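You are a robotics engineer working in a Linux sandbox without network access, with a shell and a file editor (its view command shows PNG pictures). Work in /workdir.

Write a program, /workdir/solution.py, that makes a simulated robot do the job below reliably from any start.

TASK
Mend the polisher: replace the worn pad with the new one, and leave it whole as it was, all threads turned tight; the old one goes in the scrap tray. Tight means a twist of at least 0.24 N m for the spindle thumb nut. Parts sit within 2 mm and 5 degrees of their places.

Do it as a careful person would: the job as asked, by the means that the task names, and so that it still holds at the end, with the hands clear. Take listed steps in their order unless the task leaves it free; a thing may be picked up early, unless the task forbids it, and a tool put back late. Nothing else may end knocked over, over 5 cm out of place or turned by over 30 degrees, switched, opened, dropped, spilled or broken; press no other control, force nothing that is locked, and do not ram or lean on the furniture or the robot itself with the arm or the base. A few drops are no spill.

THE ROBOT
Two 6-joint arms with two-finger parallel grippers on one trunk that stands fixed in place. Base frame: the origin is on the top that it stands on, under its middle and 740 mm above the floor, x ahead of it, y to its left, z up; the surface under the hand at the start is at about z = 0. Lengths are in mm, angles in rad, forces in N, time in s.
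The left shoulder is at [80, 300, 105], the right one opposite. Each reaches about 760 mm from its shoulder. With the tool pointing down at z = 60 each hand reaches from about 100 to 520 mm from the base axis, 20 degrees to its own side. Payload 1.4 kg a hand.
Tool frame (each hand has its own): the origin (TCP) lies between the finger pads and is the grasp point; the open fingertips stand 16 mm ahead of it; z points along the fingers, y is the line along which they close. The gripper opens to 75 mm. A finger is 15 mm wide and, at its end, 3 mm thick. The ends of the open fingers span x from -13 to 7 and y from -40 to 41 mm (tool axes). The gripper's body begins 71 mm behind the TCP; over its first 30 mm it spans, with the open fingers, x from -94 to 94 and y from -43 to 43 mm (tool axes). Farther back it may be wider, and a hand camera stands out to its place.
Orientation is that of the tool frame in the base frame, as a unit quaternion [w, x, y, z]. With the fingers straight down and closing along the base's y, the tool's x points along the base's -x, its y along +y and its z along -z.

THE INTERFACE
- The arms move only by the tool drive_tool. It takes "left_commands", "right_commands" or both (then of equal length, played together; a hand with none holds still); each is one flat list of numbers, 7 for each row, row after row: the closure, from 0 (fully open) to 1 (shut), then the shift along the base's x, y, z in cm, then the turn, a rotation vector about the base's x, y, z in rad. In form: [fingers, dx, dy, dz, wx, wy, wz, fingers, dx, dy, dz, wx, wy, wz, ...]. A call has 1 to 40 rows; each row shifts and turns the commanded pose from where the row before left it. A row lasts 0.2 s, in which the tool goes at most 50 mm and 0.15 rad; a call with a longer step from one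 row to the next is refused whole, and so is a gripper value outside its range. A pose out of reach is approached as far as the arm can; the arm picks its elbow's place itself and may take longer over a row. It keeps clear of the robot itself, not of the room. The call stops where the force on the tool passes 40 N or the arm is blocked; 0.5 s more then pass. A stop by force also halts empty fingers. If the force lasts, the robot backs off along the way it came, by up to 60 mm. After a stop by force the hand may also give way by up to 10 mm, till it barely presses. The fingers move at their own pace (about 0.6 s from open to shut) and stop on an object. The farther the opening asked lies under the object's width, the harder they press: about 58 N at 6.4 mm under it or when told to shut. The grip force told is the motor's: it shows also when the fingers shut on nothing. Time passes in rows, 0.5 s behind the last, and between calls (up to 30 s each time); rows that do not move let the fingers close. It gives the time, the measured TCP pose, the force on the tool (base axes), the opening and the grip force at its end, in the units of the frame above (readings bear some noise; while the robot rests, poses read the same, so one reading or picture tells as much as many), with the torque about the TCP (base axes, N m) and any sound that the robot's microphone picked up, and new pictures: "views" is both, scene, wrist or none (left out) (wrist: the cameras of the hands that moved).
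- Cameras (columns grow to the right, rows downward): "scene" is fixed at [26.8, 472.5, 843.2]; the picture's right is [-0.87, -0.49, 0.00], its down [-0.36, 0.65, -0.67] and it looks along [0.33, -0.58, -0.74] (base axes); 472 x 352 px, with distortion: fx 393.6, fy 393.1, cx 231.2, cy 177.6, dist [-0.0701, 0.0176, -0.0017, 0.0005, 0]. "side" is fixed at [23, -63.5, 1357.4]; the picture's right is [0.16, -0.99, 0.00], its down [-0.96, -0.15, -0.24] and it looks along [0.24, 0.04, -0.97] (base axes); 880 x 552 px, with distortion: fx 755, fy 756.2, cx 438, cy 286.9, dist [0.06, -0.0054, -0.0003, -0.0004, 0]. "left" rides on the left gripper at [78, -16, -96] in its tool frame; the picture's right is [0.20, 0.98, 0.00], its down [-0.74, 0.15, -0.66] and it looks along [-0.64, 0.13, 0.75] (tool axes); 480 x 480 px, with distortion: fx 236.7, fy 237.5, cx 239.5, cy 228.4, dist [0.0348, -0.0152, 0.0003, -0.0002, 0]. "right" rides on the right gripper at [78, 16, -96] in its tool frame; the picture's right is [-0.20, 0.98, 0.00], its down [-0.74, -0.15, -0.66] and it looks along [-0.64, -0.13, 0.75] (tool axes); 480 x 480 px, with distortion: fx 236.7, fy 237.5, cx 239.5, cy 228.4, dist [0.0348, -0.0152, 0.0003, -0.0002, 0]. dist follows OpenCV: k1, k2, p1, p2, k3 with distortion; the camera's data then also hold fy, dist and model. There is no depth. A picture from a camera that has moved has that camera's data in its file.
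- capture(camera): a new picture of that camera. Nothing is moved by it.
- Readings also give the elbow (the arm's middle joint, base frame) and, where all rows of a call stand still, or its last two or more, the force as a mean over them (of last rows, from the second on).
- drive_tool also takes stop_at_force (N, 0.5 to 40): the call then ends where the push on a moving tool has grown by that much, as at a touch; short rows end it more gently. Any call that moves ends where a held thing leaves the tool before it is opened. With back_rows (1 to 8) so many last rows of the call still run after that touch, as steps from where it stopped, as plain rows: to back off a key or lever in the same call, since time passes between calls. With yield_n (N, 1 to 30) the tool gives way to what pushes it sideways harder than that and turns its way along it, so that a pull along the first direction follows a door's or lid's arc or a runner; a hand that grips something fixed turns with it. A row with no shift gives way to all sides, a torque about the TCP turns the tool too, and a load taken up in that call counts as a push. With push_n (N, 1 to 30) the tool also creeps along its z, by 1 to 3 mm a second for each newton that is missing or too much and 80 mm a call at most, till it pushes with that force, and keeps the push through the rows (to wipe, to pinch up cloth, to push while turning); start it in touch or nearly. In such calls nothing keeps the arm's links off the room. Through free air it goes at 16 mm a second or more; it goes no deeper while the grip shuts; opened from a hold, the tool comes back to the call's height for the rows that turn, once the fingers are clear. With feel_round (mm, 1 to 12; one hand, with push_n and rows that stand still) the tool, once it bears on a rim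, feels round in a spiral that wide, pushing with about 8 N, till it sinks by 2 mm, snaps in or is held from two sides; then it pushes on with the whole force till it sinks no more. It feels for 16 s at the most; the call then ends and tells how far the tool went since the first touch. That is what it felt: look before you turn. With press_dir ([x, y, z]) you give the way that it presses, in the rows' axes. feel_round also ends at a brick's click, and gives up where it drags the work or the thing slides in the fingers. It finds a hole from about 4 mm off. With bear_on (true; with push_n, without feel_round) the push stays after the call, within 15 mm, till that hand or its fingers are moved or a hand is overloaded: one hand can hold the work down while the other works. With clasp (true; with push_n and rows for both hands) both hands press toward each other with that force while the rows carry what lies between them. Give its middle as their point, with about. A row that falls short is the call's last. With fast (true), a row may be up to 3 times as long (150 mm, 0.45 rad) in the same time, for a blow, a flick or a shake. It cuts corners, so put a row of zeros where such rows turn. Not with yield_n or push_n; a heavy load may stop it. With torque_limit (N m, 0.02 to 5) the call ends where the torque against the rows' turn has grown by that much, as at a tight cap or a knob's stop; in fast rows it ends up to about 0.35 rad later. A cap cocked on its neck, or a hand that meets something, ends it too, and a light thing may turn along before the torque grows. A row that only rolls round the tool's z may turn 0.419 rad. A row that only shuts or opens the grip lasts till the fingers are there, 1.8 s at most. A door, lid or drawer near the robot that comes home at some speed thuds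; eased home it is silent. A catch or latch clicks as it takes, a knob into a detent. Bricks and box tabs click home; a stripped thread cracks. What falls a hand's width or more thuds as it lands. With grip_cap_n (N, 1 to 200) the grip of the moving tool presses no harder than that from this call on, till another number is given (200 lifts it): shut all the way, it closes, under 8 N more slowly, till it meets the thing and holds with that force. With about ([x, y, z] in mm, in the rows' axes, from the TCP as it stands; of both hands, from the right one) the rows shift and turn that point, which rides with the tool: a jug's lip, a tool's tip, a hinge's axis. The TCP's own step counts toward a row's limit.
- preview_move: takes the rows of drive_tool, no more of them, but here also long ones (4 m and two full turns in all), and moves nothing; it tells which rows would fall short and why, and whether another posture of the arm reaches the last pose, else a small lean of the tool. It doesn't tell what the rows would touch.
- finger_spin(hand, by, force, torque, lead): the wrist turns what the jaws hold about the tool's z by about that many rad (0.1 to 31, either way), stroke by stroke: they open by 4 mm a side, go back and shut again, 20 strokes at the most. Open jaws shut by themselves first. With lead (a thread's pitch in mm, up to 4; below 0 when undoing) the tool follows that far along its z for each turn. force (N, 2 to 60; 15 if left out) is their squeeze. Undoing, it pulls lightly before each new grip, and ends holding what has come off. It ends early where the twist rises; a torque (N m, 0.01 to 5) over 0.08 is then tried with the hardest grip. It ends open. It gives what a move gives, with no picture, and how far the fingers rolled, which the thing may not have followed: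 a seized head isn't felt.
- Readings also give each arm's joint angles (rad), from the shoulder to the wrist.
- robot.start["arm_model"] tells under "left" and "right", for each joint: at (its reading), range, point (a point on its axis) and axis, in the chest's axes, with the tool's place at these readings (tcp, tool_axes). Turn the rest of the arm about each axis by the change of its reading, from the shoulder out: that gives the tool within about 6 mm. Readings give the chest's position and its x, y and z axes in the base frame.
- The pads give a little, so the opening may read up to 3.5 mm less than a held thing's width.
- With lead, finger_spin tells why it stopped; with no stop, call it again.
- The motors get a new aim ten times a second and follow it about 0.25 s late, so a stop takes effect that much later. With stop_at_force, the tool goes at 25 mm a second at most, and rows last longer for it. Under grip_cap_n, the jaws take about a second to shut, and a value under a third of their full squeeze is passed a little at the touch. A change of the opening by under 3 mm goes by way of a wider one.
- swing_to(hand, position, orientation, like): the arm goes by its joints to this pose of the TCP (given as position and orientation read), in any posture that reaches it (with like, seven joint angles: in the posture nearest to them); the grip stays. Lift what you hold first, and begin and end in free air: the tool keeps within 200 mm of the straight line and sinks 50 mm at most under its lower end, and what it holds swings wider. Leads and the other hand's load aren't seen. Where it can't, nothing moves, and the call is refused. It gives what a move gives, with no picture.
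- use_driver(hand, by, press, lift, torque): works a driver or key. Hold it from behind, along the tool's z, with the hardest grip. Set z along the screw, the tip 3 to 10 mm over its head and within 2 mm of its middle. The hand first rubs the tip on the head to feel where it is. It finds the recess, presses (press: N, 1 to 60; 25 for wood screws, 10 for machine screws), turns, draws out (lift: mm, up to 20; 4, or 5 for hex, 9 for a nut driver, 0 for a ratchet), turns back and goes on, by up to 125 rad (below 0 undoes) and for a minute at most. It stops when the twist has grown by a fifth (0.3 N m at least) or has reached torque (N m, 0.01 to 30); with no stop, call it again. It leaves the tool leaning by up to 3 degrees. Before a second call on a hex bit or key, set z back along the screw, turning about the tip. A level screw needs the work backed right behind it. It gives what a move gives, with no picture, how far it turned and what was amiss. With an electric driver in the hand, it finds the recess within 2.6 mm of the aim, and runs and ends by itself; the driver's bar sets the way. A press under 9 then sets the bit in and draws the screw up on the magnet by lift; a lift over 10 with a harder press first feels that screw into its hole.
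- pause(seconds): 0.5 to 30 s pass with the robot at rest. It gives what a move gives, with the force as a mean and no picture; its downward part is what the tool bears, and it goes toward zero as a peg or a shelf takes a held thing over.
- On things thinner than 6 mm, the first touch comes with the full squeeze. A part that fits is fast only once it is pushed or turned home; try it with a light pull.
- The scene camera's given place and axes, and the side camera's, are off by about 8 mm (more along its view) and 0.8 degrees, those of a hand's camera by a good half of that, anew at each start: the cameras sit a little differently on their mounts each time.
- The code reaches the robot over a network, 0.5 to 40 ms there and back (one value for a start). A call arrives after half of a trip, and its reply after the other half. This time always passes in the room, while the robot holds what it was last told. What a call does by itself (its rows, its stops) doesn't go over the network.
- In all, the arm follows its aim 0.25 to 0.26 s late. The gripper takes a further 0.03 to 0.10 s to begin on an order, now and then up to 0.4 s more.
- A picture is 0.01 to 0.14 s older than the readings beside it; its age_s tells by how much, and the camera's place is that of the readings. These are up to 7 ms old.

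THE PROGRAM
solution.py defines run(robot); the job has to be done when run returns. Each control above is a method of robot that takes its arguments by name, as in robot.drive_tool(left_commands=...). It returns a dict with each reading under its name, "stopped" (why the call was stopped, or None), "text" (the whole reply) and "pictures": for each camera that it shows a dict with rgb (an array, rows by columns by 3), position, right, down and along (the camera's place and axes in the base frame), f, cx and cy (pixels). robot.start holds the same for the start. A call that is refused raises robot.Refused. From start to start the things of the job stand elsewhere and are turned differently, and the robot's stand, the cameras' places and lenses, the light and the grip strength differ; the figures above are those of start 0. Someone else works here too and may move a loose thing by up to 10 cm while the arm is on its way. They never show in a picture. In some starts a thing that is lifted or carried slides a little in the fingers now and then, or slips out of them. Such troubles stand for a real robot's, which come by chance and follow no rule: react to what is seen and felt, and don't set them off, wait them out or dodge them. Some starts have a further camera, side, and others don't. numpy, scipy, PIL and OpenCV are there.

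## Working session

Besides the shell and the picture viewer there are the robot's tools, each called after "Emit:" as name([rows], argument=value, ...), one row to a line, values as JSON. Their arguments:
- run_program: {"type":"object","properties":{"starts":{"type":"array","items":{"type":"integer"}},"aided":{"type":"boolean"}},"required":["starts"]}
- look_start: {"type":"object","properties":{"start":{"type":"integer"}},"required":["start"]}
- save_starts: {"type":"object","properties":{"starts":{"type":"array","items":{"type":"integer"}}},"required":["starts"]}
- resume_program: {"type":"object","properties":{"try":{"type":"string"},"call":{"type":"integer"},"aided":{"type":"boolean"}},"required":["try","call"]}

Start 0 reads:
time_s: 0.0
left_position: [397.5, 297.6, 115.6]
left_orientation: [-0.011, 0.0, 1.0, -0.001]
left_ft_force: [0.2, 0.7, 0.5]
left_moment: [-0.03, 0.04, 0.02]
left_width: 75.1
left_gripper_force: 0.0
left_joint angles: [0.005, 0.45, 0.0, 1.312, 1.401, 1.569, 0.007]
left_elbow: [195.0, 298.9, 342.9]
right_position: [398.8, -297.7, 119.5]
right_orientation: [-0.012, 0.001, 1.0, 0.001]
right_ft_force: [-1.0, -0.6, 0.0]
right_moment: [-0.01, 0.01, 0.02]
right_width: 75.1
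right_gripper_force: 0.2
right_joint angles: [0.005, 0.459, 0.0, 1.285, 1.422, 1.569, 0.007]
right_elbow: [197.1, -299.1, 342.1]
chest position: [-0.2, -0.1, 105.1]
chest axes: [[1.0, 0.0, 0.0], [0.0, 1.0, 0.0], [0.0, 0.0, 1.0]]
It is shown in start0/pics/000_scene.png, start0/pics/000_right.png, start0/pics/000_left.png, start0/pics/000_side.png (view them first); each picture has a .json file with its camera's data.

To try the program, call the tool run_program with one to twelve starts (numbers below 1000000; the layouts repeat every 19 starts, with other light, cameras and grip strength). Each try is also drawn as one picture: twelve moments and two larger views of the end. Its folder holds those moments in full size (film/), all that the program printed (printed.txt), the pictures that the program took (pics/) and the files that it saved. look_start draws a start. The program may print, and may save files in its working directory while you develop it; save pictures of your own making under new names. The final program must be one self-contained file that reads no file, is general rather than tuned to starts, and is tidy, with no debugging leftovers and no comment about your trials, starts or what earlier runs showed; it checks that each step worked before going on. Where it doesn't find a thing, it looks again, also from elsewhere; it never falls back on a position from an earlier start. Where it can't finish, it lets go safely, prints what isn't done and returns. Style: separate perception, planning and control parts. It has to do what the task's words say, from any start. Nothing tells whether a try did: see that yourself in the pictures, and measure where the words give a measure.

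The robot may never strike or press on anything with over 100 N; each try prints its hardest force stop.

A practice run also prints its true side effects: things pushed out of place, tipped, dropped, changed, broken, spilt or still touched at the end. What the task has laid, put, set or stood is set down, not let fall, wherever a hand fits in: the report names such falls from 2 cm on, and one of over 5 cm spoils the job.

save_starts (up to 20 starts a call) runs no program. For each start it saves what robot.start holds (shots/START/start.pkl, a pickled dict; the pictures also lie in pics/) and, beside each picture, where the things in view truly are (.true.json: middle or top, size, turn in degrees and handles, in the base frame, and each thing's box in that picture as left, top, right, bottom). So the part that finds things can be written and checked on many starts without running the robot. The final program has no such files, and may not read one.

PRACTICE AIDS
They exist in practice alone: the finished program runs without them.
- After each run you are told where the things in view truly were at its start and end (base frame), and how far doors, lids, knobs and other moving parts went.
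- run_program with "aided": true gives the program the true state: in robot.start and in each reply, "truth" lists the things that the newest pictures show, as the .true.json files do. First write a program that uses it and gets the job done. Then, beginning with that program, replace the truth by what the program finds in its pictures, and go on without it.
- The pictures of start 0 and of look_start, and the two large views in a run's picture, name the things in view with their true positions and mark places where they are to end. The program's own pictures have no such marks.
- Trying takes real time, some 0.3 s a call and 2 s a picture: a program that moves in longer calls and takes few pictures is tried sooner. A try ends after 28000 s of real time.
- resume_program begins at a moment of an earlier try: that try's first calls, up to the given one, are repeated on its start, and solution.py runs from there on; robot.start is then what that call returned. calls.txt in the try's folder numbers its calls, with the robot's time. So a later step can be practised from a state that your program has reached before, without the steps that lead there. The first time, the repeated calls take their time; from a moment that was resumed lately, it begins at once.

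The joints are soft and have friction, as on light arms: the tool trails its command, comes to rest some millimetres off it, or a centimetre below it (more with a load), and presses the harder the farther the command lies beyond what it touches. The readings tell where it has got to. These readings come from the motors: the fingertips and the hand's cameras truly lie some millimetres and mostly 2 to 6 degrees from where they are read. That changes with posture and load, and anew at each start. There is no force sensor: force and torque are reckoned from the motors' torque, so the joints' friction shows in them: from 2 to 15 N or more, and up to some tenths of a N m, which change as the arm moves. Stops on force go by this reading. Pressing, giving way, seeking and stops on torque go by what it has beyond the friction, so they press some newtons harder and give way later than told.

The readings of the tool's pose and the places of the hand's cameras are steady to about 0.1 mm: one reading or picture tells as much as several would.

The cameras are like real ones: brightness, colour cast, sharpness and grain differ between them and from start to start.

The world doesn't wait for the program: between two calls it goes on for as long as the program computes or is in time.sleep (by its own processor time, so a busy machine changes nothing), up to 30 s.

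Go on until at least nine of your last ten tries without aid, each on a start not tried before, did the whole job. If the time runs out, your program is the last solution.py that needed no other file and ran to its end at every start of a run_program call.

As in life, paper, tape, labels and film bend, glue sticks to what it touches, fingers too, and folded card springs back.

```bash
cd /workdir; ls -laR . | head -60; nproc; free -g
```

```text
.:
total 16
drwxr-xr-x  4 agent agent 4096 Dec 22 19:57 .
drwxr-xr-x 22 root  root  4096 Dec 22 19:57 ..
drwxr-xr-x  2 agent agent 4096 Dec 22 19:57 pics
drwxr-xr-x  3 agent agent 4096 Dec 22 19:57 start0

./pics:
total 8
drwxr-xr-x 2 agent agent 4096 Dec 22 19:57 .
drwxr-xr-x 4 agent agent 4096 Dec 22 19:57 ..

./start0:
total 12
drwxr-xr-x 3 agent agent 4096 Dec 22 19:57 .
drwxr-xr-x 4 agent agent 4096 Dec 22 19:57 ..
drwxr-xr-x 2 agent agent 4096 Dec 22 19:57 pics

./start0/pics:
total 1392
drwxr-xr-x 2 agent agent   4096 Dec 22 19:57 .
drwxr-xr-x 3 agent agent   4096 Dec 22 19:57 ..
-rw-r--r-- 1 agent agent    274 Jan  1  1970 000_left.json
-rw-r--r-- 1 agent agent 217922 Jan  1  1970 000_left.png
-rw-r--r-- 1 agent agent    277 Jan  1  1970 000_right.json
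-rw-r--r-- 1 agent agent 309418 Jan  1  1970 000_right.png
-rw-r--r-- 1 agent agent    271 Jan  1  1970 000_scene.json
-rw-r--r-- 1 agent agent 247487 Jan  1  1970 000_scene.png
-rw-r--r-- 1 agent agent    271 Jan  1  1970 000_side.json
-rw-r--r-- 1 agent agent 615769 Jan  1  1970 000_side.png
2
               total        used        free      shared  buff/cache   available
Mem:               3           0           3           0           0           3
Swap:              0           0           0
```

View /workdir/start0/pics/000_scene.png

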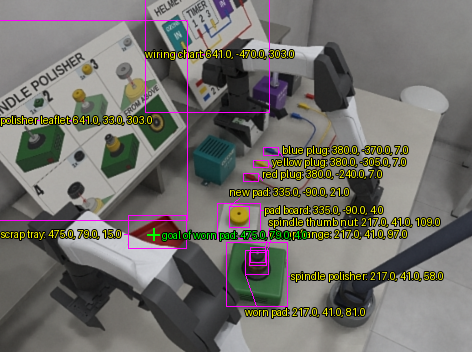

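View /workdir/start0/pics/000_side.png

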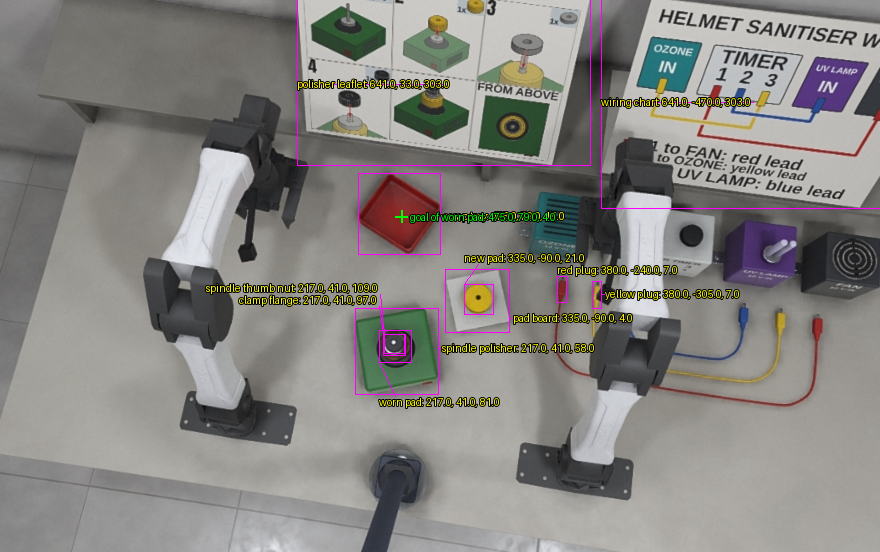

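View /workdir/start0/pics/000_left.png

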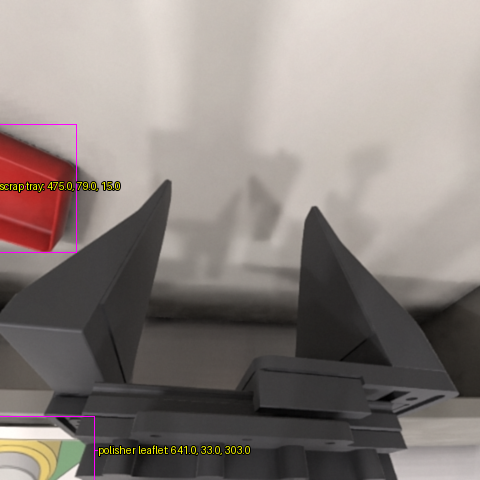

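View /workdir/start0/pics/000_right.png

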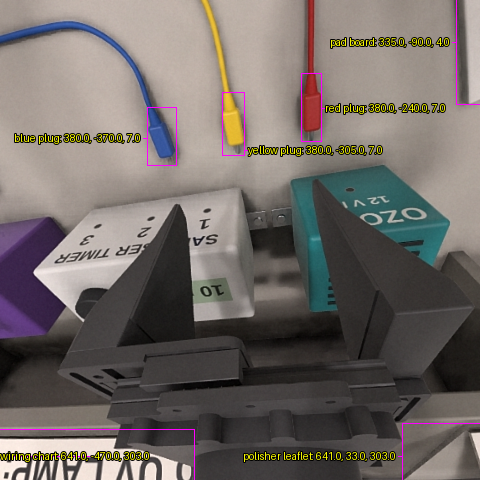

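Emit:
save_starts(starts=[0,1,2,3,4,5,6,7,8,9,10,11,12,13,14,15,16,17,18])

```text
shots/0: start.pkl, pics/000_scene.true.json, pics/000_right.true.json, pics/000_left.true.json, pics/000_side.true.json
shots/1: start.pkl, pics/000_scene.true.json, pics/000_right.true.json, pics/000_left.true.json, pics/000_side.true.json
shots/2: start.pkl, pics/000_scene.true.json, pics/000_right.true.json, pics/000_left.true.json, pics/000_side.true.json
shots/3: start.pkl, pics/000_scene.true.json, pics/000_right.true.json, pics/000_left.true.json, pics/000_side.true.json
shots/4: start.pkl, pics/000_scene.true.json, pics/000_right.true.json, pics/000_left.true.json, pics/000_side.true.json
shots/5: start.pkl, pics/000_scene.true.json, pics/000_right.true.json, pics/000_left.true.json, pics/000_side.true.json
shots/6: start.pkl, pics/000_scene.true.json, pics/000_right.true.json, pics/000_left.true.json, pics/000_side.true.json
shots/7: start.pkl, pics/000_scene.true.json, pics/000_right.true.json, pics/000_left.true.json, pics/000_side.true.json
shots/8: start.pkl, pics/000_scene.true.json, pics/000_right.true.json, pics/000_left.true.json, pics/000_side.true.json
shots/9: start.pkl, pics/000_scene.true.json, pics/000_right.true.json, pics/000_left.true.json, pics/000_side.true.json
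shots/10: start.pkl, pics/000_scene.true.json, pics/000_right.true.json, pics/000_left.true.json, pics/000_side.true.json
shots/11: start.pkl, pics/000_scene.true.json, pics/000_right.true.json, pics/000_left.true.json, pics/000_side.true.json
shots/12: start.pkl, pics/000_scene.true.json, pics/000_right.true.json, pics/000_left.true.json, pics/000_side.true.json
shots/13: start.pkl, pics/000_scene.true.json, pics/000_right.true.json, pics/000_left.true.json, pics/000_side.true.json
shots/14: start.pkl, pics/000_scene.true.json, pics/000_right.true.json, pics/000_left.true.json, pics/000_side.true.json
shots/15: start.pkl, pics/000_scene.true.json, pics/000_right.true.json, pics/000_left.true.json, pics/000_side.true.json
shots/16: start.pkl, pics/000_scene.true.json, pics/000_right.true.json, pics/000_left.true.json, pics/000_side.true.json
shots/17: start.pkl, pics/000_scene.true.json, pics/000_right.true.json, pics/000_left.true.json, pics/000_side.true.json
shots/18: start.pkl, pics/000_scene.true.json, pics/000_right.true.json, pics/000_left.true.json, pics/000_side.true.json
```

```bash
cd /workdir; cat start0/pics/*.json; ls -R shots | head -40; python3 -c "import cv2, scipy, numpy, sys; print(cv2.__version__, scipy.__version__, numpy.__version__, sys.version)"; pip list 2>/dev/null
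```

```text
{"position": [321.5, 282.2, 214.3], "right": [-0.2041, 0.9789, 0.0035], "down": [0.7521, 0.1545, 0.6407], "along": [0.6267, 0.1335, -0.7678], "f": 236.7, "cx": 239.5, "cy": 228.4, "fy": 237.5, "dist": [0.0348, -0.0152, 0.0003, -0.0002, 0], "model": "radial", "age_s": 0.047}{"position": [322.5, -281.8, 218.0], "right": [0.2046, 0.9788, -0.0036], "down": [0.7538, -0.1552, 0.6385], "along": [0.6243, -0.1334, -0.7697], "f": 236.7, "cx": 239.5, "cy": 228.4, "fy": 237.5, "dist": [0.0348, -0.0152, 0.0003, -0.0002, 0], "model": "radial", "age_s": 0.046}{"position": [26.8, 472.5, 843.2], "right": [-0.8707, -0.4917, 0.0], "down": [-0.3646, 0.6456, -0.671], "along": [0.33, -0.5843, -0.7414], "f": 393.6, "cx": 231.2, "cy": 177.6, "fy": 393.1, "dist": [-0.0701, 0.0176, -0.0017, 0.0005, 0], "model": "radial", "age_s": 0.022}{"position": [23.0, -63.5, 1357.4], "right": [0.1586, -0.9873, 0.0], "down": [-0.9588, -0.154, -0.2387], "along": [0.2357, 0.0379, -0.9711], "f": 755.0, "cx": 438.0, "cy": 286.9, "fy": 756.2, "dist": [0.06, -0.0054, -0.0003, -0.0004, 0], "model": "radial", "age_s": 0.02}shots:
0
1
10
11
12
13
14
15
16
17
18
2
3
4
5
6
7
8
9

shots/0:
pics
start.pkl

shots/0/pics:
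000_left.json
000_left.png
000_left.true.json
000_right.json
000_right.png
000_right.true.json
000_scene.json
000_scene.png
000_scene.true.json
000_side.json
000_side.png
000_side.true.json

shots/1:
4.12.0 1.16.1 2.3.5 3.13.15 (main, Aug  5 2026, 12:25:43) [GCC 15.3.0]
```

```bash
cd /workdir; python3 -c "
import pickle,json
s=pickle.load(open('shots/0/start.pkl','rb'))
for k,v in s.items():
    if k=='pictures':
        for c,p in v.items(): print(c,{a:(b.shape if a=='rgb' else b) for a,b in p.items()})
    else: print(k,repr(v))
"; cat shots/0/pics/000_side.true.json; echo; cat shots/0/pics/000_scene.true.json
```

```text
stopped None
text 'time_s: 0.0\nleft_position: [397.5, 297.6, 115.6]\nleft_orientation: [-0.011, 0.0, 1.0, -0.001]\nleft_ft_force: [0.2, 0.7, 0.5]\nleft_moment: [-0.03, 0.04, 0.02]\nleft_width: 75.1\nleft_gripper_force: 0.0\nleft_joint angles: [0.005, 0.45, 0.0, 1.312, 1.401, 1.569, 0.007]\nleft_elbow: [195.0, 298.9, 342.9]\nright_position: [398.8, -297.7, 119.5]\nright_orientation: [-0.012, 0.001, 1.0, 0.001]\nright_ft_force: [-1.0, -0.6, 0.0]\nright_moment: [-0.01, 0.01, 0.02]\nright_width: 75.1\nright_gripper_force: 0.2\nright_joint angles: [0.005, 0.459, 0.0, 1.285, 1.422, 1.569, 0.007]\nright_elbow: [197.1, -299.1, 342.1]\nchest position: [-0.2, -0.1, 105.1]\nchest axes: [[1.0, 0.0, 0.0], [0.0, 1.0, 0.0], [0.0, 0.0, 1.0]]'
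time_s 0.0
left_position [397.5, 297.6, 115.6]
left_orientation [-0.011, 0.0, 1.0, -0.001]
left_ft_force [0.2, 0.7, 0.5]
left_moment [-0.03, 0.04, 0.02]
left_width 75.1
left_gripper_force 0.0
left_joint angles [0.005, 0.45, 0.0, 1.312, 1.401, 1.569, 0.007]
left_elbow [195.0, 298.9, 342.9]
right_position [398.8, -297.7, 119.5]
right_orientation [-0.012, 0.001, 1.0, 0.001]
right_ft_force [-1.0, -0.6, 0.0]
right_moment [-0.01, 0.01, 0.02]
right_width 75.1
right_gripper_force 0.2
right_joint angles [0.005, 0.459, 0.0, 1.285, 1.422, 1.569, 0.007]
right_elbow [197.1, -299.1, 342.1]
chest position [-0.2, -0.1, 105.1]
chest axes [[1.0, 0.0, 0.0], [0.0, 1.0, 0.0], [0.0, 0.0, 1.0]]
scene {'position': array([ 26.8, 472.5, 843.2]), 'right': array([-0.8707, -0.4917,  0.    ]), 'down': array([-0.3646,  0.6456, -0.671 ]), 'along': array([ 0.33  , -0.5843, -0.7414]), 'f': 393.6, 'cx': 231.2, 'cy': 177.6, 'fy': 393.1, 'dist': array([-0.0701,  0.0176, -0.0017,  0.0005,  0.    ]), 'model': 'radial', 'age_s': 0.022, 'rgb': (352, 472, 3)}
right {'position': array([ 322.5, -281.8,  218. ]), 'right': array([ 0.2046,  0.9788, -0.0036]), 'down': array([ 0.7538, -0.1552,  0.6385]), 'along': array([ 0.6243, -0.1334, -0.7697]), 'f': 236.7, 'cx': 239.5, 'cy': 228.4, 'fy': 237.5, 'dist': array([ 0.0348, -0.0152,  0.0003, -0.0002,  0.    ]), 'model': 'radial', 'age_s': 0.046, 'rgb': (480, 480, 3)}
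left {'position': array([321.5, 282.2, 214.3]), 'right': array([-0.2041,  0.9789,  0.0035]), 'down': array([0.7521, 0.1545, 0.6407]), 'along': array([ 0.6267,  0.1335, -0.7678]), 'f': 236.7, 'cx': 239.5, 'cy': 228.4, 'fy': 237.5, 'dist': array([ 0.0348, -0.0152,  0.0003, -0.0002,  0.    ]), 'model': 'radial', 'age_s': 0.047, 'rgb': (480, 480, 3)}
side {'position': array([  23. ,  -63.5, 1357.4]), 'right': array([ 0.1586, -0.9873,  0.    ]), 'down': array([-0.9588, -0.154 , -0.2387]), 'along': array([ 0.2357,  0.0379, -0.9711]), 'f': 755.0, 'cx': 438.0, 'cy': 286.9, 'fy': 756.2, 'dist': array([ 0.06  , -0.0054, -0.0003, -0.0004,  0.    ]), 'model': 'radial', 'age_s': 0.02, 'rgb': (552, 880, 3)}
arm_model {'left': {'at': [0.00576, 0.4496, 0.0, 1.31319, 1.40098, 1.5694, 0.00646], 'range': [[-2.58309, 3.01942], [-1.53589, 2.05949], [0.0, 0.0], [0.03491, 3.05433], [-1.53589, 1.53589], [0.03491, 3.10669], [-2.05949, 2.05949]], 'point': [[60.0, 300.0, -40.9], [80.0, 299.9, 0.0], [80.0, 299.9, 0.0], [194.7, 299.2, 237.8], [446.7, 297.8, 250.0], [484.5, 297.6, 175.1], [444.3, 297.8, 140.7]], 'axis': [[0.0, 0.0, -1.0], [0.0057, 1.0, 0.0], [0.0, 0.0, 0.0], [0.0057, 1.0, 0.0], [0.0057, 1.0, 0.0], [0.9997, -0.0057, -0.0221], [0.0221, 0.0012, 0.9998]], 'slides': [False, False, False, False, False, False, False], 'tcp': [397.4, 297.6, 10.7], 'tool_axes': [[-0.9998, -0.0008, 0.0221], [-0.0008, 1.0, -0.0012], [-0.0221, -0.0012, -0.9998]]}, 'right': {'at': [0.00576, 0.45867, 0.0, 1.28474, 1.42279, 1.56975, 0.0075], 'range': [[-2.58309, 3.01942], [-1.53589, 2.05949], [0.0, 0.0], [0.03491, 3.05433], [-1.53589, 1.53589], [0.03491, 3.10669], [-2.05949, 2.05949]], 'point': [[60.0, -300.0, -40.9], [80.0, -299.9, 0.0], [80.0, -299.9, 0.0], [196.9, -299.2, 236.7], [448.6, -297.8, 253.7], [486.2,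 -297.6, 178.8], [445.9, -297.8, 144.5]], 'axis': [[0.0, 0.0, 1.0], [-0.0057, 1.0, 0.0], [0.0, 0.0, 0.0], [-0.0057, 1.0, 0.0], [-0.0057, 1.0, 0.0], [-0.9997, -0.0057, 0.0247], [-0.0247, 0.0009, -0.9997]], 'slides': [False, False, False, False, False, False, False], 'tcp': [398.7, -297.6, 14.6], 'tool_axes': [[-0.9997, 0.0018, 0.0247], [0.0018, 1.0, 0.0009], [-0.0247, 0.0009, -0.9997]]}}
{"time_s": 0.0, "things": [{"name": "spindle polisher", "centre": [217.0, 41.0, 58.0], "size": [130.0, 130.0, 116.0], "yaw": -70.0, "tilt": 0, "foot_top_z": [0.0, 116.0], "box": [355, 308, 438, 394]}, {"name": "new pad", "centre": [335.0, -90.0, 21.0], "size": [52.0, 52.0, 25.0], "yaw": -70.0, "tilt": 0, "foot_top_z": [8.0, 33.0], "box": [464, 284, 493, 314]}, {"name": "clamp flange", "centre": [217.0, 41.0, 97.0], "size": [36.0, 36.0, 9.0], "yaw": -70.0, "tilt": 0, "foot_top_z": [93.0, 102.0], "box": [383, 334, 405, 355]}, {"name": "spindle thumb nut", "centre": [217.0, 41.0, 109.0], "size": [32.0, 32.0, 14.0], "yaw": -70.0, "tilt": 0, "foot_top_z": [102.0, 116.0], "box": [384, 334, 404, 353]}, {"name": "worn pad", "centre": [217.0, 41.0, 81.0], "size": [52.0, 52.0, 25.0], "yaw": -70.0, "tilt": 0, "foot_top_z": [68.0, 93.0], "box": [379, 330, 411, 362]}, {"name": "scrap", "top": [475.0, 79.0, 4.0], "size": [114.0, 104.0], "yaw": 65.0}, {"name": "yellow plug", "centre": [380.0, -305.0, 7.0], "size": [14.0, 14.0, 50.0], "yaw": 90.0, "tilt": 90, "foot_top_z": [0.0, 14.0], "box": [592, 281, 601, 308]}, {"name": "red plug", "centre": [380.0, -240.0, 7.0], "size": [14.0, 14.0, 50.0], "yaw": 90.0, "tilt": 90, "foot_top_z": [0.0, 14.0], "box": [557, 276, 566, 302]}, {"name": "blue plug", "centre": [380.0, -370.0, 7.0], "size": [14.0, 14.0, 50.0], "yaw": 90.0, "tilt": 90, "foot_top_z": [0.0, 14.0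]}, {"name": "pad board", "centre": [335.0, -90.0, 4.0], "size": [100.0, 100.0, 8.0], "yaw": -70.0, "tilt": 0, "foot_top_z": [0.0, 8.0], "box": [445, 269, 509, 332]}, {"name": "scrap tray", "centre": [475.0, 79.0, 15.0], "size": [120.0, 110.0, 30.0], "yaw": 65.0, "tilt": 0, "foot_top_z": [0.0, 30.0], "box": [358, 173, 440, 254]}, {"name": "wiring chart", "centre": [641.0, -470.0, 303.0], "size": [420.0, 193.0, 265.0], "yaw": -90.0, "tilt": 0, "foot_top_z": [170.0, 435.0], "box": [601, -8, 910, 208]}, {"name": "polisher leaflet", "centre": [641.0, 33.0, 303.0], "size": [420.0, 193.0, 265.0], "yaw": -90.0, "tilt": 0, "foot_top_z": [170.0, 435.0], "box": [297, -2, 590, 165]}]}
{"time_s": 0.0, "things": [{"name": "spindle polisher", "centre": [217.0, 41.0, 58.0], "size": [130.0, 130.0, 116.0], "yaw": -70.0, "tilt": 0, "foot_top_z": [0.0, 116.0], "box": [226, 242, 287, 306]}, {"name": "new pad", "centre": [335.0, -90.0, 21.0], "size": [52.0, 52.0, 25.0], "yaw": -70.0, "tilt": 0, "foot_top_z": [8.0, 33.0], "box": [229, 206, 249, 227]}, {"name": "clamp flange", "centre": [217.0, 41.0, 97.0], "size": [36.0, 36.0, 9.0], "yaw": -70.0, "tilt": 0, "foot_top_z": [93.0, 102.0], "box": [249, 252, 266, 265]}, {"name": "spindle thumb nut", "centre": [217.0, 41.0, 109.0], "size": [32.0, 32.0, 14.0], "yaw": -70.0, "tilt": 0, "foot_top_z": [102.0, 116.0], "box": [250, 247, 265, 262]}, {"name": "worn pad", "centre": [217.0, 41.0, 81.0], "size": [52.0, 52.0, 25.0], "yaw": -70.0, "tilt": 0, "foot_top_z": [68.0, 93.0], "box": [245, 250, 268, 274]}, {"name": "scrap", "top": [475.0, 79.0, 4.0], "size": [114.0, 104.0], "yaw": 65.0}, {"name": "yellow plug", "centre": [380.0, -305.0, 7.0], "size": [14.0, 14.0, 50.0], "yaw": 90.0, "tilt": 90, "foot_top_z": [0.0, 14.0], "box": [253, 160, 268, 167]}, {"name":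 "red plug", "centre": [380.0, -240.0, 7.0], "size": [14.0, 14.0, 50.0], "yaw": 90.0, "tilt": 90, "foot_top_z": [0.0, 14.0], "box": [243, 173, 258, 181]}, {"name": "blue plug", "centre": [380.0, -370.0, 7.0], "size": [14.0, 14.0, 50.0], "yaw": 90.0, "tilt": 90, "foot_top_z": [0.0, 14.0], "box": [263, 147, 278, 155]}, {"name": "pad board", "centre": [335.0, -90.0, 4.0], "size": [100.0, 100.0, 8.0], "yaw": -70.0, "tilt": 0, "foot_top_z": [0.0, 8.0], "box": [217, 203, 260, 238]}, {"name": "scrap tray", "centre": [475.0, 79.0, 15.0], "size": [120.0, 110.0, 30.0], "yaw": 65.0, "tilt": 0, "foot_top_z": [0.0, 30.0], "box": [128, 215, 186, 248]}, {"name": "wiring chart", "centre": [641.0, -470.0, 303.0], "size": [420.0, 193.0, 265.0], "yaw": -90.0, "tilt": 0, "foot_top_z": [170.0, 435.0], "box": [145, -6, 269, 112]}, {"name": "polisher leaflet", "centre": [641.0, 33.0, 303.0], "size": [420.0, 193.0, 265.0], "yaw": -90.0, "tilt": 0, "foot_top_z": [170.0, 435.0], "box": [-13, 20, 187, 220]}]}
```

```bash
cd /workdir; python3 -c "
from PIL import Image
ims=[Image.open(f'shots/{i}/pics/000_scene.png') for i in range(19)]
print([im.size for im in ims])
for k in range(2):
    W=Image.new('RGB',(4*480,3*360))
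    for j,im in enumerate(ims[k*10:k*10+10]): W.paste(im,((j%4)*480,(j//4)*360))
    W.save(f'pics/scenes{k}.png')
"
```

```text
[(472, 352), (472, 352), (472, 352), (472, 352), (472, 352), (472, 352), (472, 352), (472, 352), (472, 352), (472, 352), (472, 352), (472, 352), (472, 352), (472, 352), (472, 352), (472, 352), (472, 352), (472, 352), (472, 352)]
```

View /workdir/pics/scenes0.png

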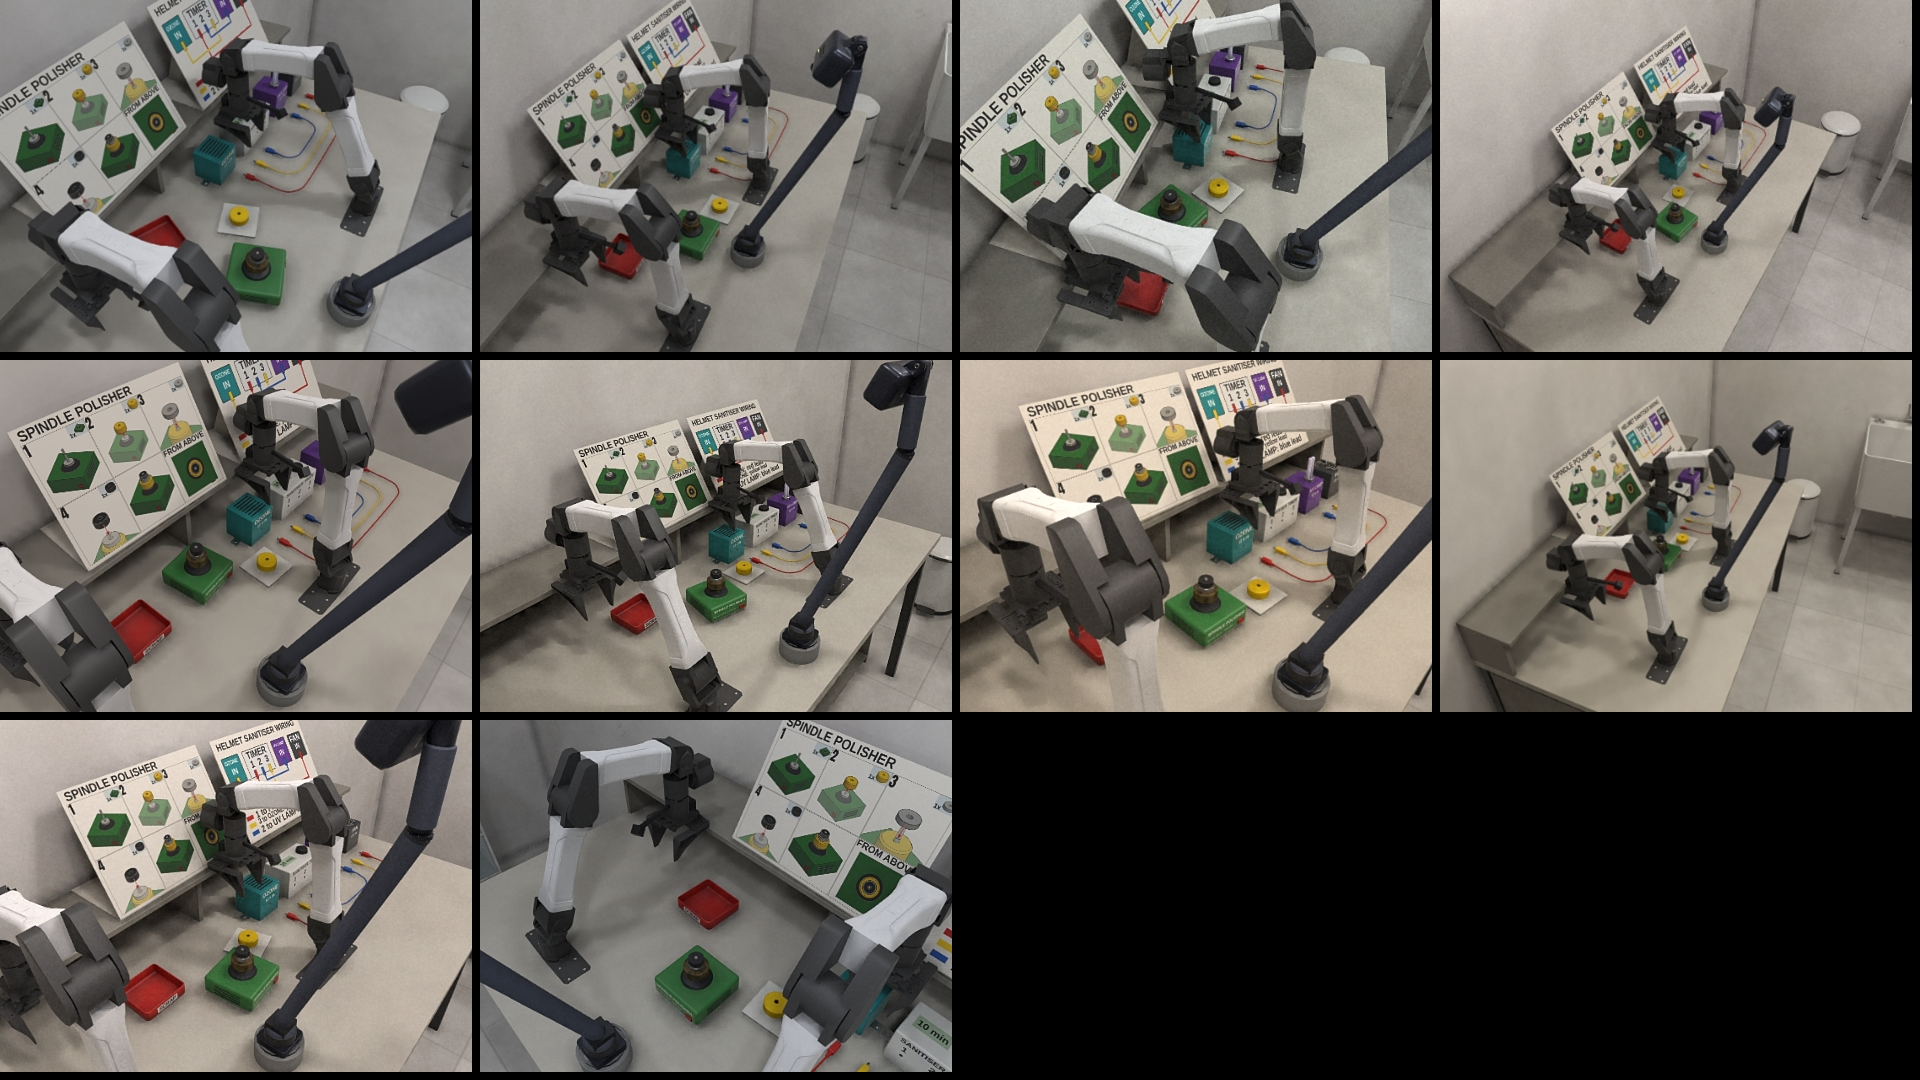

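View /workdir/pics/scenes1.png

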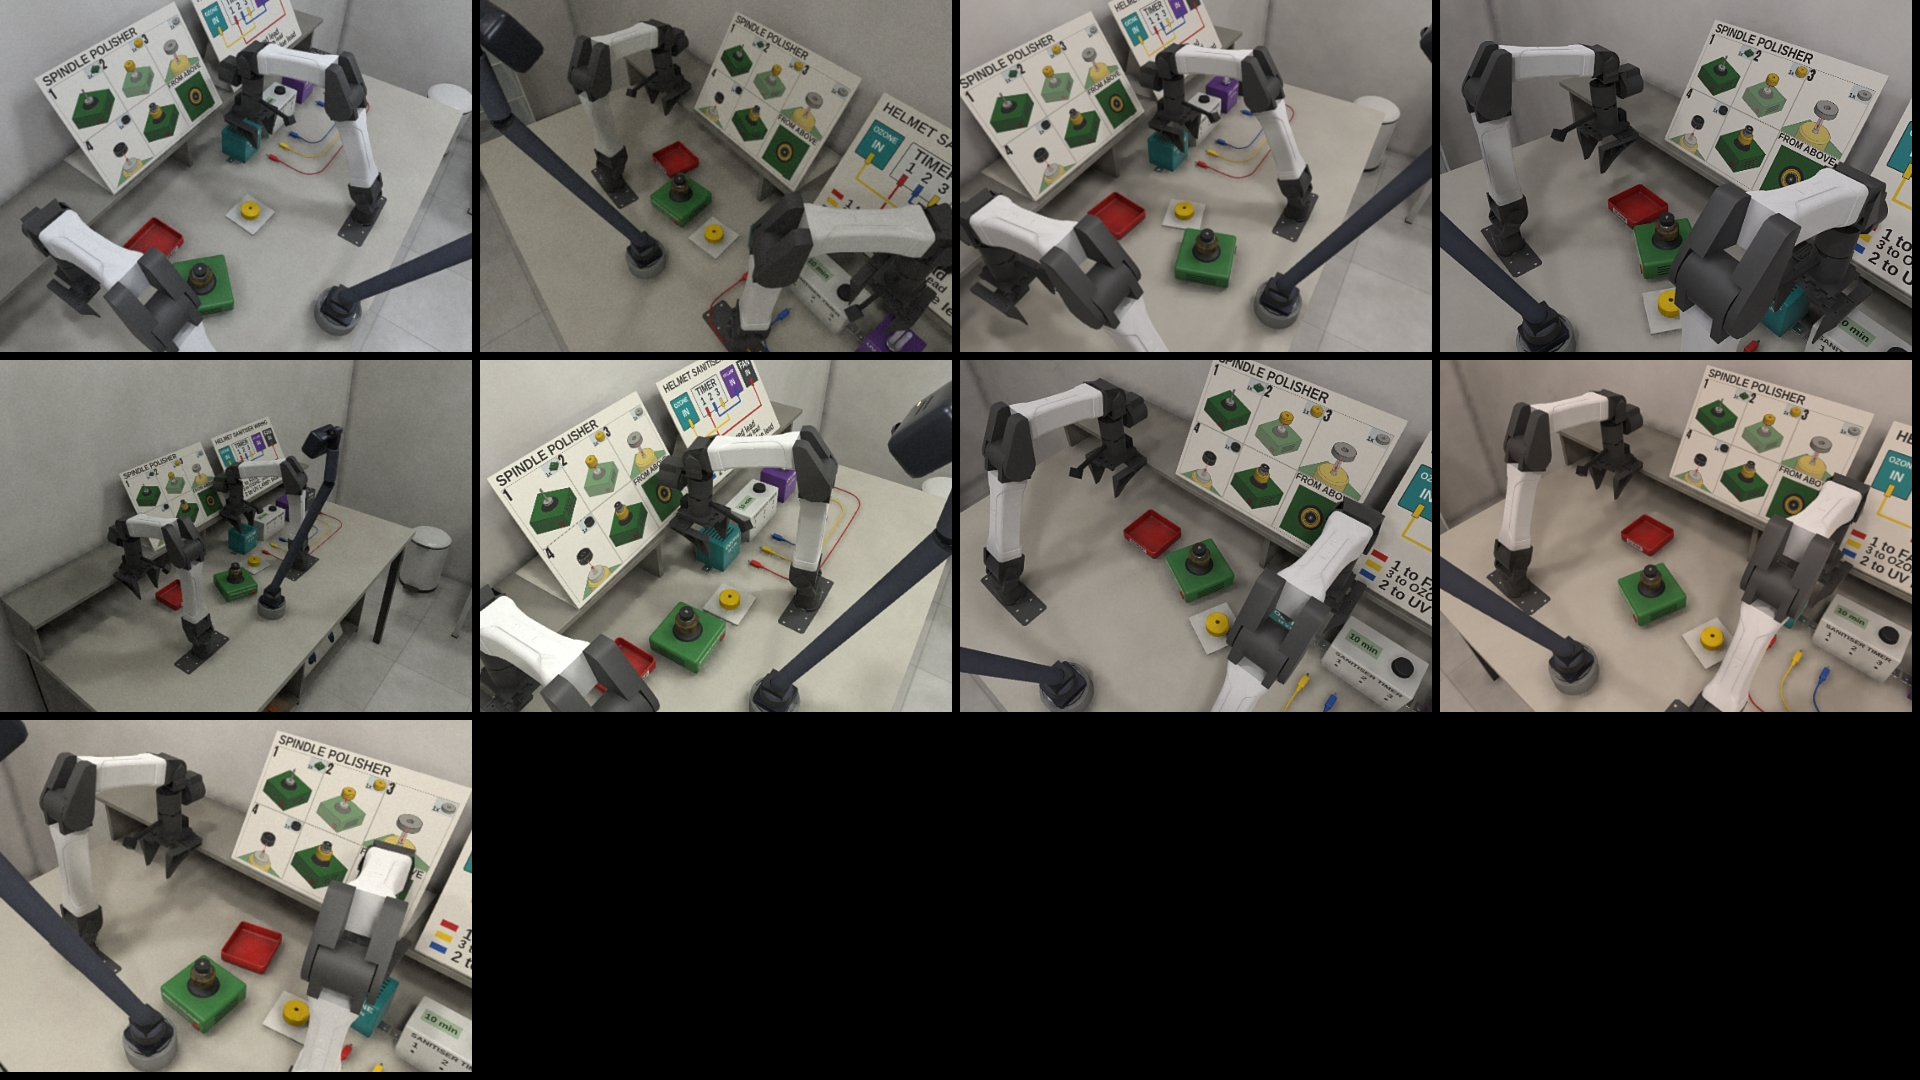

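```bash
cd /workdir; python3 -c "
import pickle,json,glob
for i in range(19):
    s=pickle.load(open(f'shots/{i}/start.pkl','rb'))
    T={}
    for f in glob.glob(f'shots/{i}/pics/*.true.json'):
        for t in json.load(open(f))['things']: T[t['name']]=t
    print(i, 'cam',s['scene']['position'], 'L',s['left_position'],'R',s['right_position'])
    for n in ['spindle polisher','new pad','worn pad','clamp flange','spindle thumb nut','pad board','scrap tray','polisher leaflet']:
        t=T.get(n)
        if t: print('    ',n,t['centre'],t['size'],t['yaw'],t['foot_top_z'])
    print('    other',[ (n,T[n].get('centre')) for n in T if n not in ['spindle polisher','new pad','worn pad','clamp flange','spindle thumb nut','pad board','scrap tray','polisher leaflet','scrap']])
" | cut -c1-420 | head -100
```

```text
Traceback (most recent call last):
  File "<string>", line 8, in <module>
    print(i, 'cam',s['scene']['position'], 'L',s['left_position'],'R',s['right_position'])
                   ~^^^^^^^^^
KeyError: 'scene'
```

```bash
cd /workdir; python3 -c "
import pickle,json,glob
for i in range(19):
    s=pickle.load(open(f'shots/{i}/start.pkl','rb'))
    T={}
    for f in glob.glob(f'shots/{i}/pics/*.true.json'):
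        for t in json.load(open(f))['things']: T[t['name']]=t
    print(i, list(s['pictures']), 'cam',s['pictures']['scene']['position'], 'L',s['left_position'],'R',s['right_position'], s['chest position'])
    o=''
    for n in ['spindle polisher','new pad','scrap tray','polisher leaflet','red plug']:
        t=T.get(n)
        if t: o+=f\"  {n}: {t['centre']} {t['yaw']}\"
    print(o)
    print('   ',[(T[n]['size'],T[n]['foot_top_z']) for n in ['spindle polisher','new pad','worn pad','clamp flange','spindle thumb nut','pad board','scrap tray'] if n in T])
" | sed 's/\.0\b//g'
```

```text
0 ['scene', 'right', 'left', 'side'] cam [ 26.8 472.5 843.2] L [397.5, 297.6, 115.6] R [398.8, -297.7, 119.5] [-0.2, -0.1, 105.1]
  spindle polisher: [217, 41, 58] -70  new pad: [335, -90, 21] -70  scrap tray: [475, 79, 15] 65  polisher leaflet: [641, 33, 303] -90  red plug: [380, -240, 7] 90
    [([130, 130, 116], [0, 116]), ([52, 52, 25], [8, 33]), ([52, 52, 25], [68, 93]), ([36, 36, 9], [93, 102]), ([32, 32, 14], [102, 116]), ([100, 100, 8], [0, 8]), ([120, 110, 30], [0, 30])]
1 ['scene', 'right', 'left', 'side'] cam [-193.7  794.6 1050. ] L [307, 297.6, 125.4] R [298.6, -243, 125.3] [0.1, 0.1, 104.9]
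  spindle polisher: [171, 17, 58] -91  new pad: [143, -131, 21] -91  scrap tray: [315, 160, 15] -90  polisher leaflet: [497, -72, 303] -90  red plug: [230, -290, 7] 90
    [([130, 130, 116], [0, 116]), ([52, 52, 25], [8, 33]), ([52, 52, 25], [68, 93]), ([36, 36, 9], [93, 102]), ([32, 32, 14], [102, 116]), ([100, 100, 8], [0, 8]), ([120, 110, 30], [0, 30])]
2 ['scene', 'right', 'left', 'side'] cam [ 81.2 491.4 789.5] L [298.3, 243.2, 134.8] R [298.4, -243.2, 125.4] [0.1, 0, 105.1]
  spindle polisher: [310, -19, 58] -114  new pad: [227, -144, 21] -114  scrap tray: [315, 160, 15] -90  polisher leaflet: [491, 31, 303] -90  red plug: [230, -290, 7] 90
    [([130, 130, 116], [0, 116]), ([52, 52, 25], [8, 33]), ([52, 52, 25], [68, 93]), ([36, 36, 9], [93, 102]), ([32, 32, 14], [102, 116]), ([100, 100, 8], [0, 8]), ([120, 110, 30], [0, 30])]
3 ['scene', 'right', 'left', 'side'] cam [-385.   966.7 1332.8] L [307.8, 297.2, 126.5] R [297.6, -243.3, 126.2] [0, 0, 104.8]
  spindle polisher: [168, 0, 58] -98  new pad: [238, -146, 21] -87  scrap tray: [315, 160, 15] -90  polisher leaflet: [493, -40, 303] -89  red plug: [230, -290, 7] 90
    [([130, 130, 116], [0, 116]), ([52, 52, 25], [8, 33]), ([52, 52, 25], [68, 93]), ([36, 36, 9], [93, 102]), ([32, 32, 14], [102, 116]), ([100, 100, 8], [0, 8]), ([120, 110, 30], [0, 30])]
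4 ['scene', 'right', 'left', 'side'] cam [-178.7  365.2  809.2] L [305.3, 297.1, 127.8] R [292.4, -375.5, 125.2] [-0, 0.1, 105.1]
  spindle polisher: [323, -98, 58] -84  new pad: [216, -240, 21] -94  scrap tray: [315, 110, 15] -90  polisher leaflet: [491, -78, 303] -91  red plug: [230, -340, 7] 90
    [([130, 130, 116], [0, 116]), ([52, 52, 25], [8, 33]), ([52, 52, 25], [68, 93]), ([36, 36, 9], [93, 102]), ([32, 32, 14], [102, 116]), ([100, 100, 8], [0, 8]), ([120, 110, 30], [0, 30])]
5 ['scene', 'right', 'left', 'side'] cam [-372.5  785.7  776.2] L [398.3, 297, 123.2] R [399.1, -297.7, 125.1] [0.1, 0.1, 104.8]
  spindle polisher: [284, -20, 58] -105  new pad: [320, -208, 21] -93  scrap tray: [415, 160, 15] -90  polisher leaflet: [596, -71, 303] -88  red plug: [330, -290, 7] 90
    [([130, 130, 116], [0, 116]), ([52, 52, 25], [8, 33]), ([52, 52, 25], [68, 93]), ([36, 36, 9], [93, 102]), ([32, 32, 14], [102, 116]), ([100, 100, 8], [0, 8]), ([120, 110, 30], [0, 30])]
6 ['scene', 'right', 'left', 'side'] cam [-213.2  503.2  672.4] L [305.3, 297.5, 133.5] R [306.8, -297.4, 125.8] [-0.1, -0, 105]
  spindle polisher: [255, -23, 58] -94  new pad: [219, -169, 21] -94  scrap tray: [365, 160, 15] -90  polisher leaflet: [545, -71, 303] -92  red plug: [280, -290, 7] 90
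    [([130, 130, 116], [0, 116]), ([52, 52, 25], [8, 33]), ([52, 52, 25], [68, 93]), ([36, 36, 9], [93, 102]), ([32, 32, 14], [102, 116]), ([100, 100, 8], [0, 8]), ([120, 110, 30], [0, 30])]
7 ['scene', 'right', 'left', 'side'] cam [-317.7 1138.6 1157.2] L [307.6, 297.3, 122.3] R [305, -298.4, 126.6] [-0.3, -0.1, 105.1]
  spindle polisher: [284, -147, 58] -95  new pad: [247, -292, 21] -95  scrap tray: [365, 60, 15] -90  polisher leaflet: [540, -138, 303] -91  red plug: [280, -390, 7] 90
    [([130, 130, 116], [0, 116]), ([52, 52, 25], [8, 33]), ([52, 52, 25], [68, 93]), ([36, 36, 9], [93, 102]), ([32, 32, 14], [102, 116]), ([100, 100, 8], [0, 8]), ([120, 110, 30], [0, 30])]
8 ['scene', 'right', 'left', 'side'] cam [-289.9  472.2  773.7] L [307.1, 297.8, 126.4] R [306.6, -297.8, 128.1] [0.1, 0, 105.2]
  spindle polisher: [175, -99, 58] -84  new pad: [255, -223, 21] -73  scrap tray: [315, 60, 15] -90  polisher leaflet: [501, -159, 303] -89  red plug: [230, -390, 7] 90
    [([130, 130, 116], [0, 116]), ([52, 52, 25], [8, 33]), ([52, 52, 25], [68, 93]), ([36, 36, 9], [93, 102]), ([32, 32, 14], [102, 116]), ([100, 100, 8], [0, 8]), ([120, 110, 30], [0, 30])]
9 ['scene', 'right', 'left', 'side'] cam [-107.4 -414.1  807.6] L [397.8, 297.3, 121.8] R [396.2, -296.7, 122] [0.1, 0.1, 105.1]
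  spindle polisher: [230, -5, 58] -88  new pad: [315, -152, 21] -83  scrap tray: [415, 160, 15] -90  polisher leaflet: [593, -44, 303] -91  red plug: [330, -290, 7] 90
    [([130, 130, 116], [0, 116]), ([52, 52, 25], [8, 33]), ([52, 52, 25], [68, 93]), ([36, 36, 9], [93, 102]), ([32, 32, 14], [102, 116]), ([100, 100, 8], [0, 8]), ([120, 110, 30], [0, 30])]
10 ['scene', 'right', 'left', 'side'] cam [4.000e-01 4.066e+02 8.719e+02] L [397.6, 296.8, 114.2] R [397.5, -296.9, 121.3] [0, -0.1, 105.1]
  spindle polisher: [287, 131, 58] -43  new pad: [321, -121, 21] -94  scrap tray: [465, 110, 15] -90  polisher leaflet: [642, -90, 303] -91  red plug: [380, -340, 7] 90
    [([130, 130, 116], [0, 116]), ([52, 52, 25], [8, 33]), ([52, 52, 25], [68, 93]), ([36, 36, 9], [93, 102]), ([32, 32, 14], [102, 116]), ([100, 100, 8], [0, 8]), ([120, 110, 30], [0, 30])]
11 ['scene', 'right', 'left', 'side'] cam [-183.1 -527.   882.9] L [294.1, 376.3, 147] R [238.4, -462.5, 175.1] [-0.1, 0, 104.8]
  spindle polisher: [182, 105, 58] -79  new pad: [185, -45, 21] -79  scrap tray: [265, 260, 15] -90  polisher leaflet: [447, 59, 303] -90  red plug: [180, -190, 7] 90
    [([130, 130, 116], [0, 116]), ([52, 52, 25], [8, 33]), ([52, 52, 25], [68, 93]), ([36, 36, 9], [93, 102]), ([32, 32, 14], [102, 116]), ([120, 110, 30], [0, 30])]
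12 ['scene', 'right', 'left', 'side'] cam [-65.4 502.2 830.7] L [396.1, 296.5, 113.5] R [398.1, -296.9, 120.3] [-0.1, -0, 105.1]
  spindle polisher: [195, -29, 58] -72  new pad: [321, -137, 21] -72  scrap tray: [471, -35, 15] -8  polisher leaflet: [644, -81, 303] -91  red plug: [380, -340, 7] 90
    [([130, 130, 116], [0, 116]), ([52, 52, 25], [8, 33]), ([52, 52, 25], [68, 93]), ([36, 36, 9], [93, 102]), ([32, 32, 14], [102, 116]), ([100, 100, 8], [0, 8]), ([120, 110, 30], [0, 30])]
13 ['scene', 'right', 'left', 'side'] cam [-137.3 -496.8  713.3] L [304.9, 297.5, 136.2] R [306.3, -297.1, 125.8] [-0.1, -0.1, 105.1]
  spindle polisher: [319, 43, 58] -118  new pad: [229, -77, 21] -118  scrap tray: [365, 210, 15] -90  polisher leaflet: [549, 3, 303] -91  red plug: [280, -240, 7] 90
    [([130, 130, 116], [0, 116]), ([52, 52, 25], [8, 33]), ([52, 52, 25], [68, 93]), ([36, 36, 9], [93, 102]), ([32, 32, 14], [102, 116]), ([100, 100, 8], [0, 8]), ([120, 110, 30], [0, 30])]
14 ['scene', 'right', 'left', 'side'] cam [-651.6 1037.4 1071.7] L [305.2, 297.1, 127.2] R [301.1, -242.4, 127.5] [0.1, 0, 105]
  spindle polisher: [177, -16, 58] -116  new pad: [216, -189, 21] -98  scrap tray: [315, 160, 15] -90  polisher leaflet: [500, -44, 303] -90  red plug: [230, -290, 7] 90
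    [([130, 130, 116], [0, 116]), ([52, 52, 25], [8, 33]), ([52, 52, 25], [68, 93]), ([36, 36, 9], [93, 102]), ([32, 32, 14], [102, 116]), ([100, 100, 8], [0, 8]), ([120, 110, 30], [0, 30])]
15 ['scene', 'right', 'left', 'side'] cam [-140.9  432.3  860.8] L [303.6, 297.1, 144.3] R [297.5, -243.6, 126.6] [0, -0.1, 105]
  spindle polisher: [239, -37, 58] -88  new pad: [219, -186, 21] -88  scrap tray: [315, 110, 15] -90  polisher leaflet: [495, -94, 303] -88  red plug: [230, -340, 7] 90
    [([130, 130, 116], [0, 116]), ([52, 52, 25], [8, 33]), ([52, 52, 25], [68, 93]), ([36, 36, 9], [93, 102]), ([32, 32, 14], [102, 116]), ([100, 100, 8], [0, 8]), ([120, 110, 30], [0, 30])]
16 ['scene', 'right', 'left', 'side'] cam [ -33.5 -372.9  835.5] L [396.4, 297.1, 121.3] R [398.3, -297.6, 123.4] [-0.1, -0.2, 105.1]
  spindle polisher: [399, -16, 58] -115  new pad: [314, -140, 21] -115  scrap tray: [415, 160, 15] -90  polisher leaflet: [598, -63, 303] -90  red plug: [330, -290, 7] 90
    [([130, 130, 116], [0, 116]), ([52, 52, 25], [8, 33]), ([52, 52, 25], [68, 93]), ([36, 36, 9], [93, 102]), ([32, 32, 14], [102, 116]), ([100, 100, 8], [0, 8]), ([120, 110, 30], [0, 30])]
17 ['scene', 'right', 'left', 'side'] cam [-176.6 -398.7  775.4] L [398, 297.1, 124.1] R [398.6, -297.4, 125.1] [-0.1, -0.1, 105]
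  spindle polisher: [254, 3, 58] -113  new pad: [245, -184, 21] -111  scrap tray: [415, 160, 15] -90  polisher leaflet: [598, -59, 303] -91  red plug: [330, -290, 7] 90
    [([130, 130, 116], [0, 116]), ([52, 52, 25], [8, 33]), ([52, 52, 25], [68, 93]), ([36, 36, 9], [93, 102]), ([32, 32, 14], [102, 116]), ([100, 100, 8], [0, 8]), ([120, 110, 30], [0, 30])]
18 ['scene', 'right', 'left', 'side'] cam [-273.8 -417.7  769.4] L [306.9, 297.9, 125.1] R [297.6, -242.6, 126.1] [0.1, 0.1, 105.1]
  spindle polisher: [150, 2, 58] -92  new pad: [236, -170, 21] -81  scrap tray: [328, 14, 15] -165  polisher leaflet: [492, -72, 303] -91  red plug: [230, -290, 7] 90
    [([130, 130, 116], [0, 116]), ([52, 52, 25], [8, 33]), ([52, 52, 25], [68, 93]), ([36, 36, 9], [93, 102]), ([32, 32, 14], [102, 116]), ([100, 100, 8], [0, 8]), ([120, 110, 30], [0, 30])]
```

```bash
cd /workdir; python3 -c "
from PIL import Image
ims=[Image.open(f'shots/{i}/pics/000_side.png') for i in range(19)]
print([im.size for im in ims])
W=Image.new('RGB',(3*660,3*414))
for j,i in enumerate([1,4,7,8,10,11,14,16,18]): W.paste(ims[i].resize((660,414)),((j%3)*660,(j//3)*414))
W.save('pics/sides.png')
im=Image.open('shots/4/pics/000_scene.png').crop((0,0,240,230)).resize((960,920),Image.LANCZOS); im.save('pics/leaf.png')
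"
```

```text
[(880, 552), (880, 552), (880, 552), (880, 552), (880, 552), (880, 552), (880, 552), (880, 552), (880, 552), (880, 552), (880, 552), (880, 552), (880, 552), (880, 552), (880, 552), (880, 552), (880, 552), (880, 552), (880, 552)]
```

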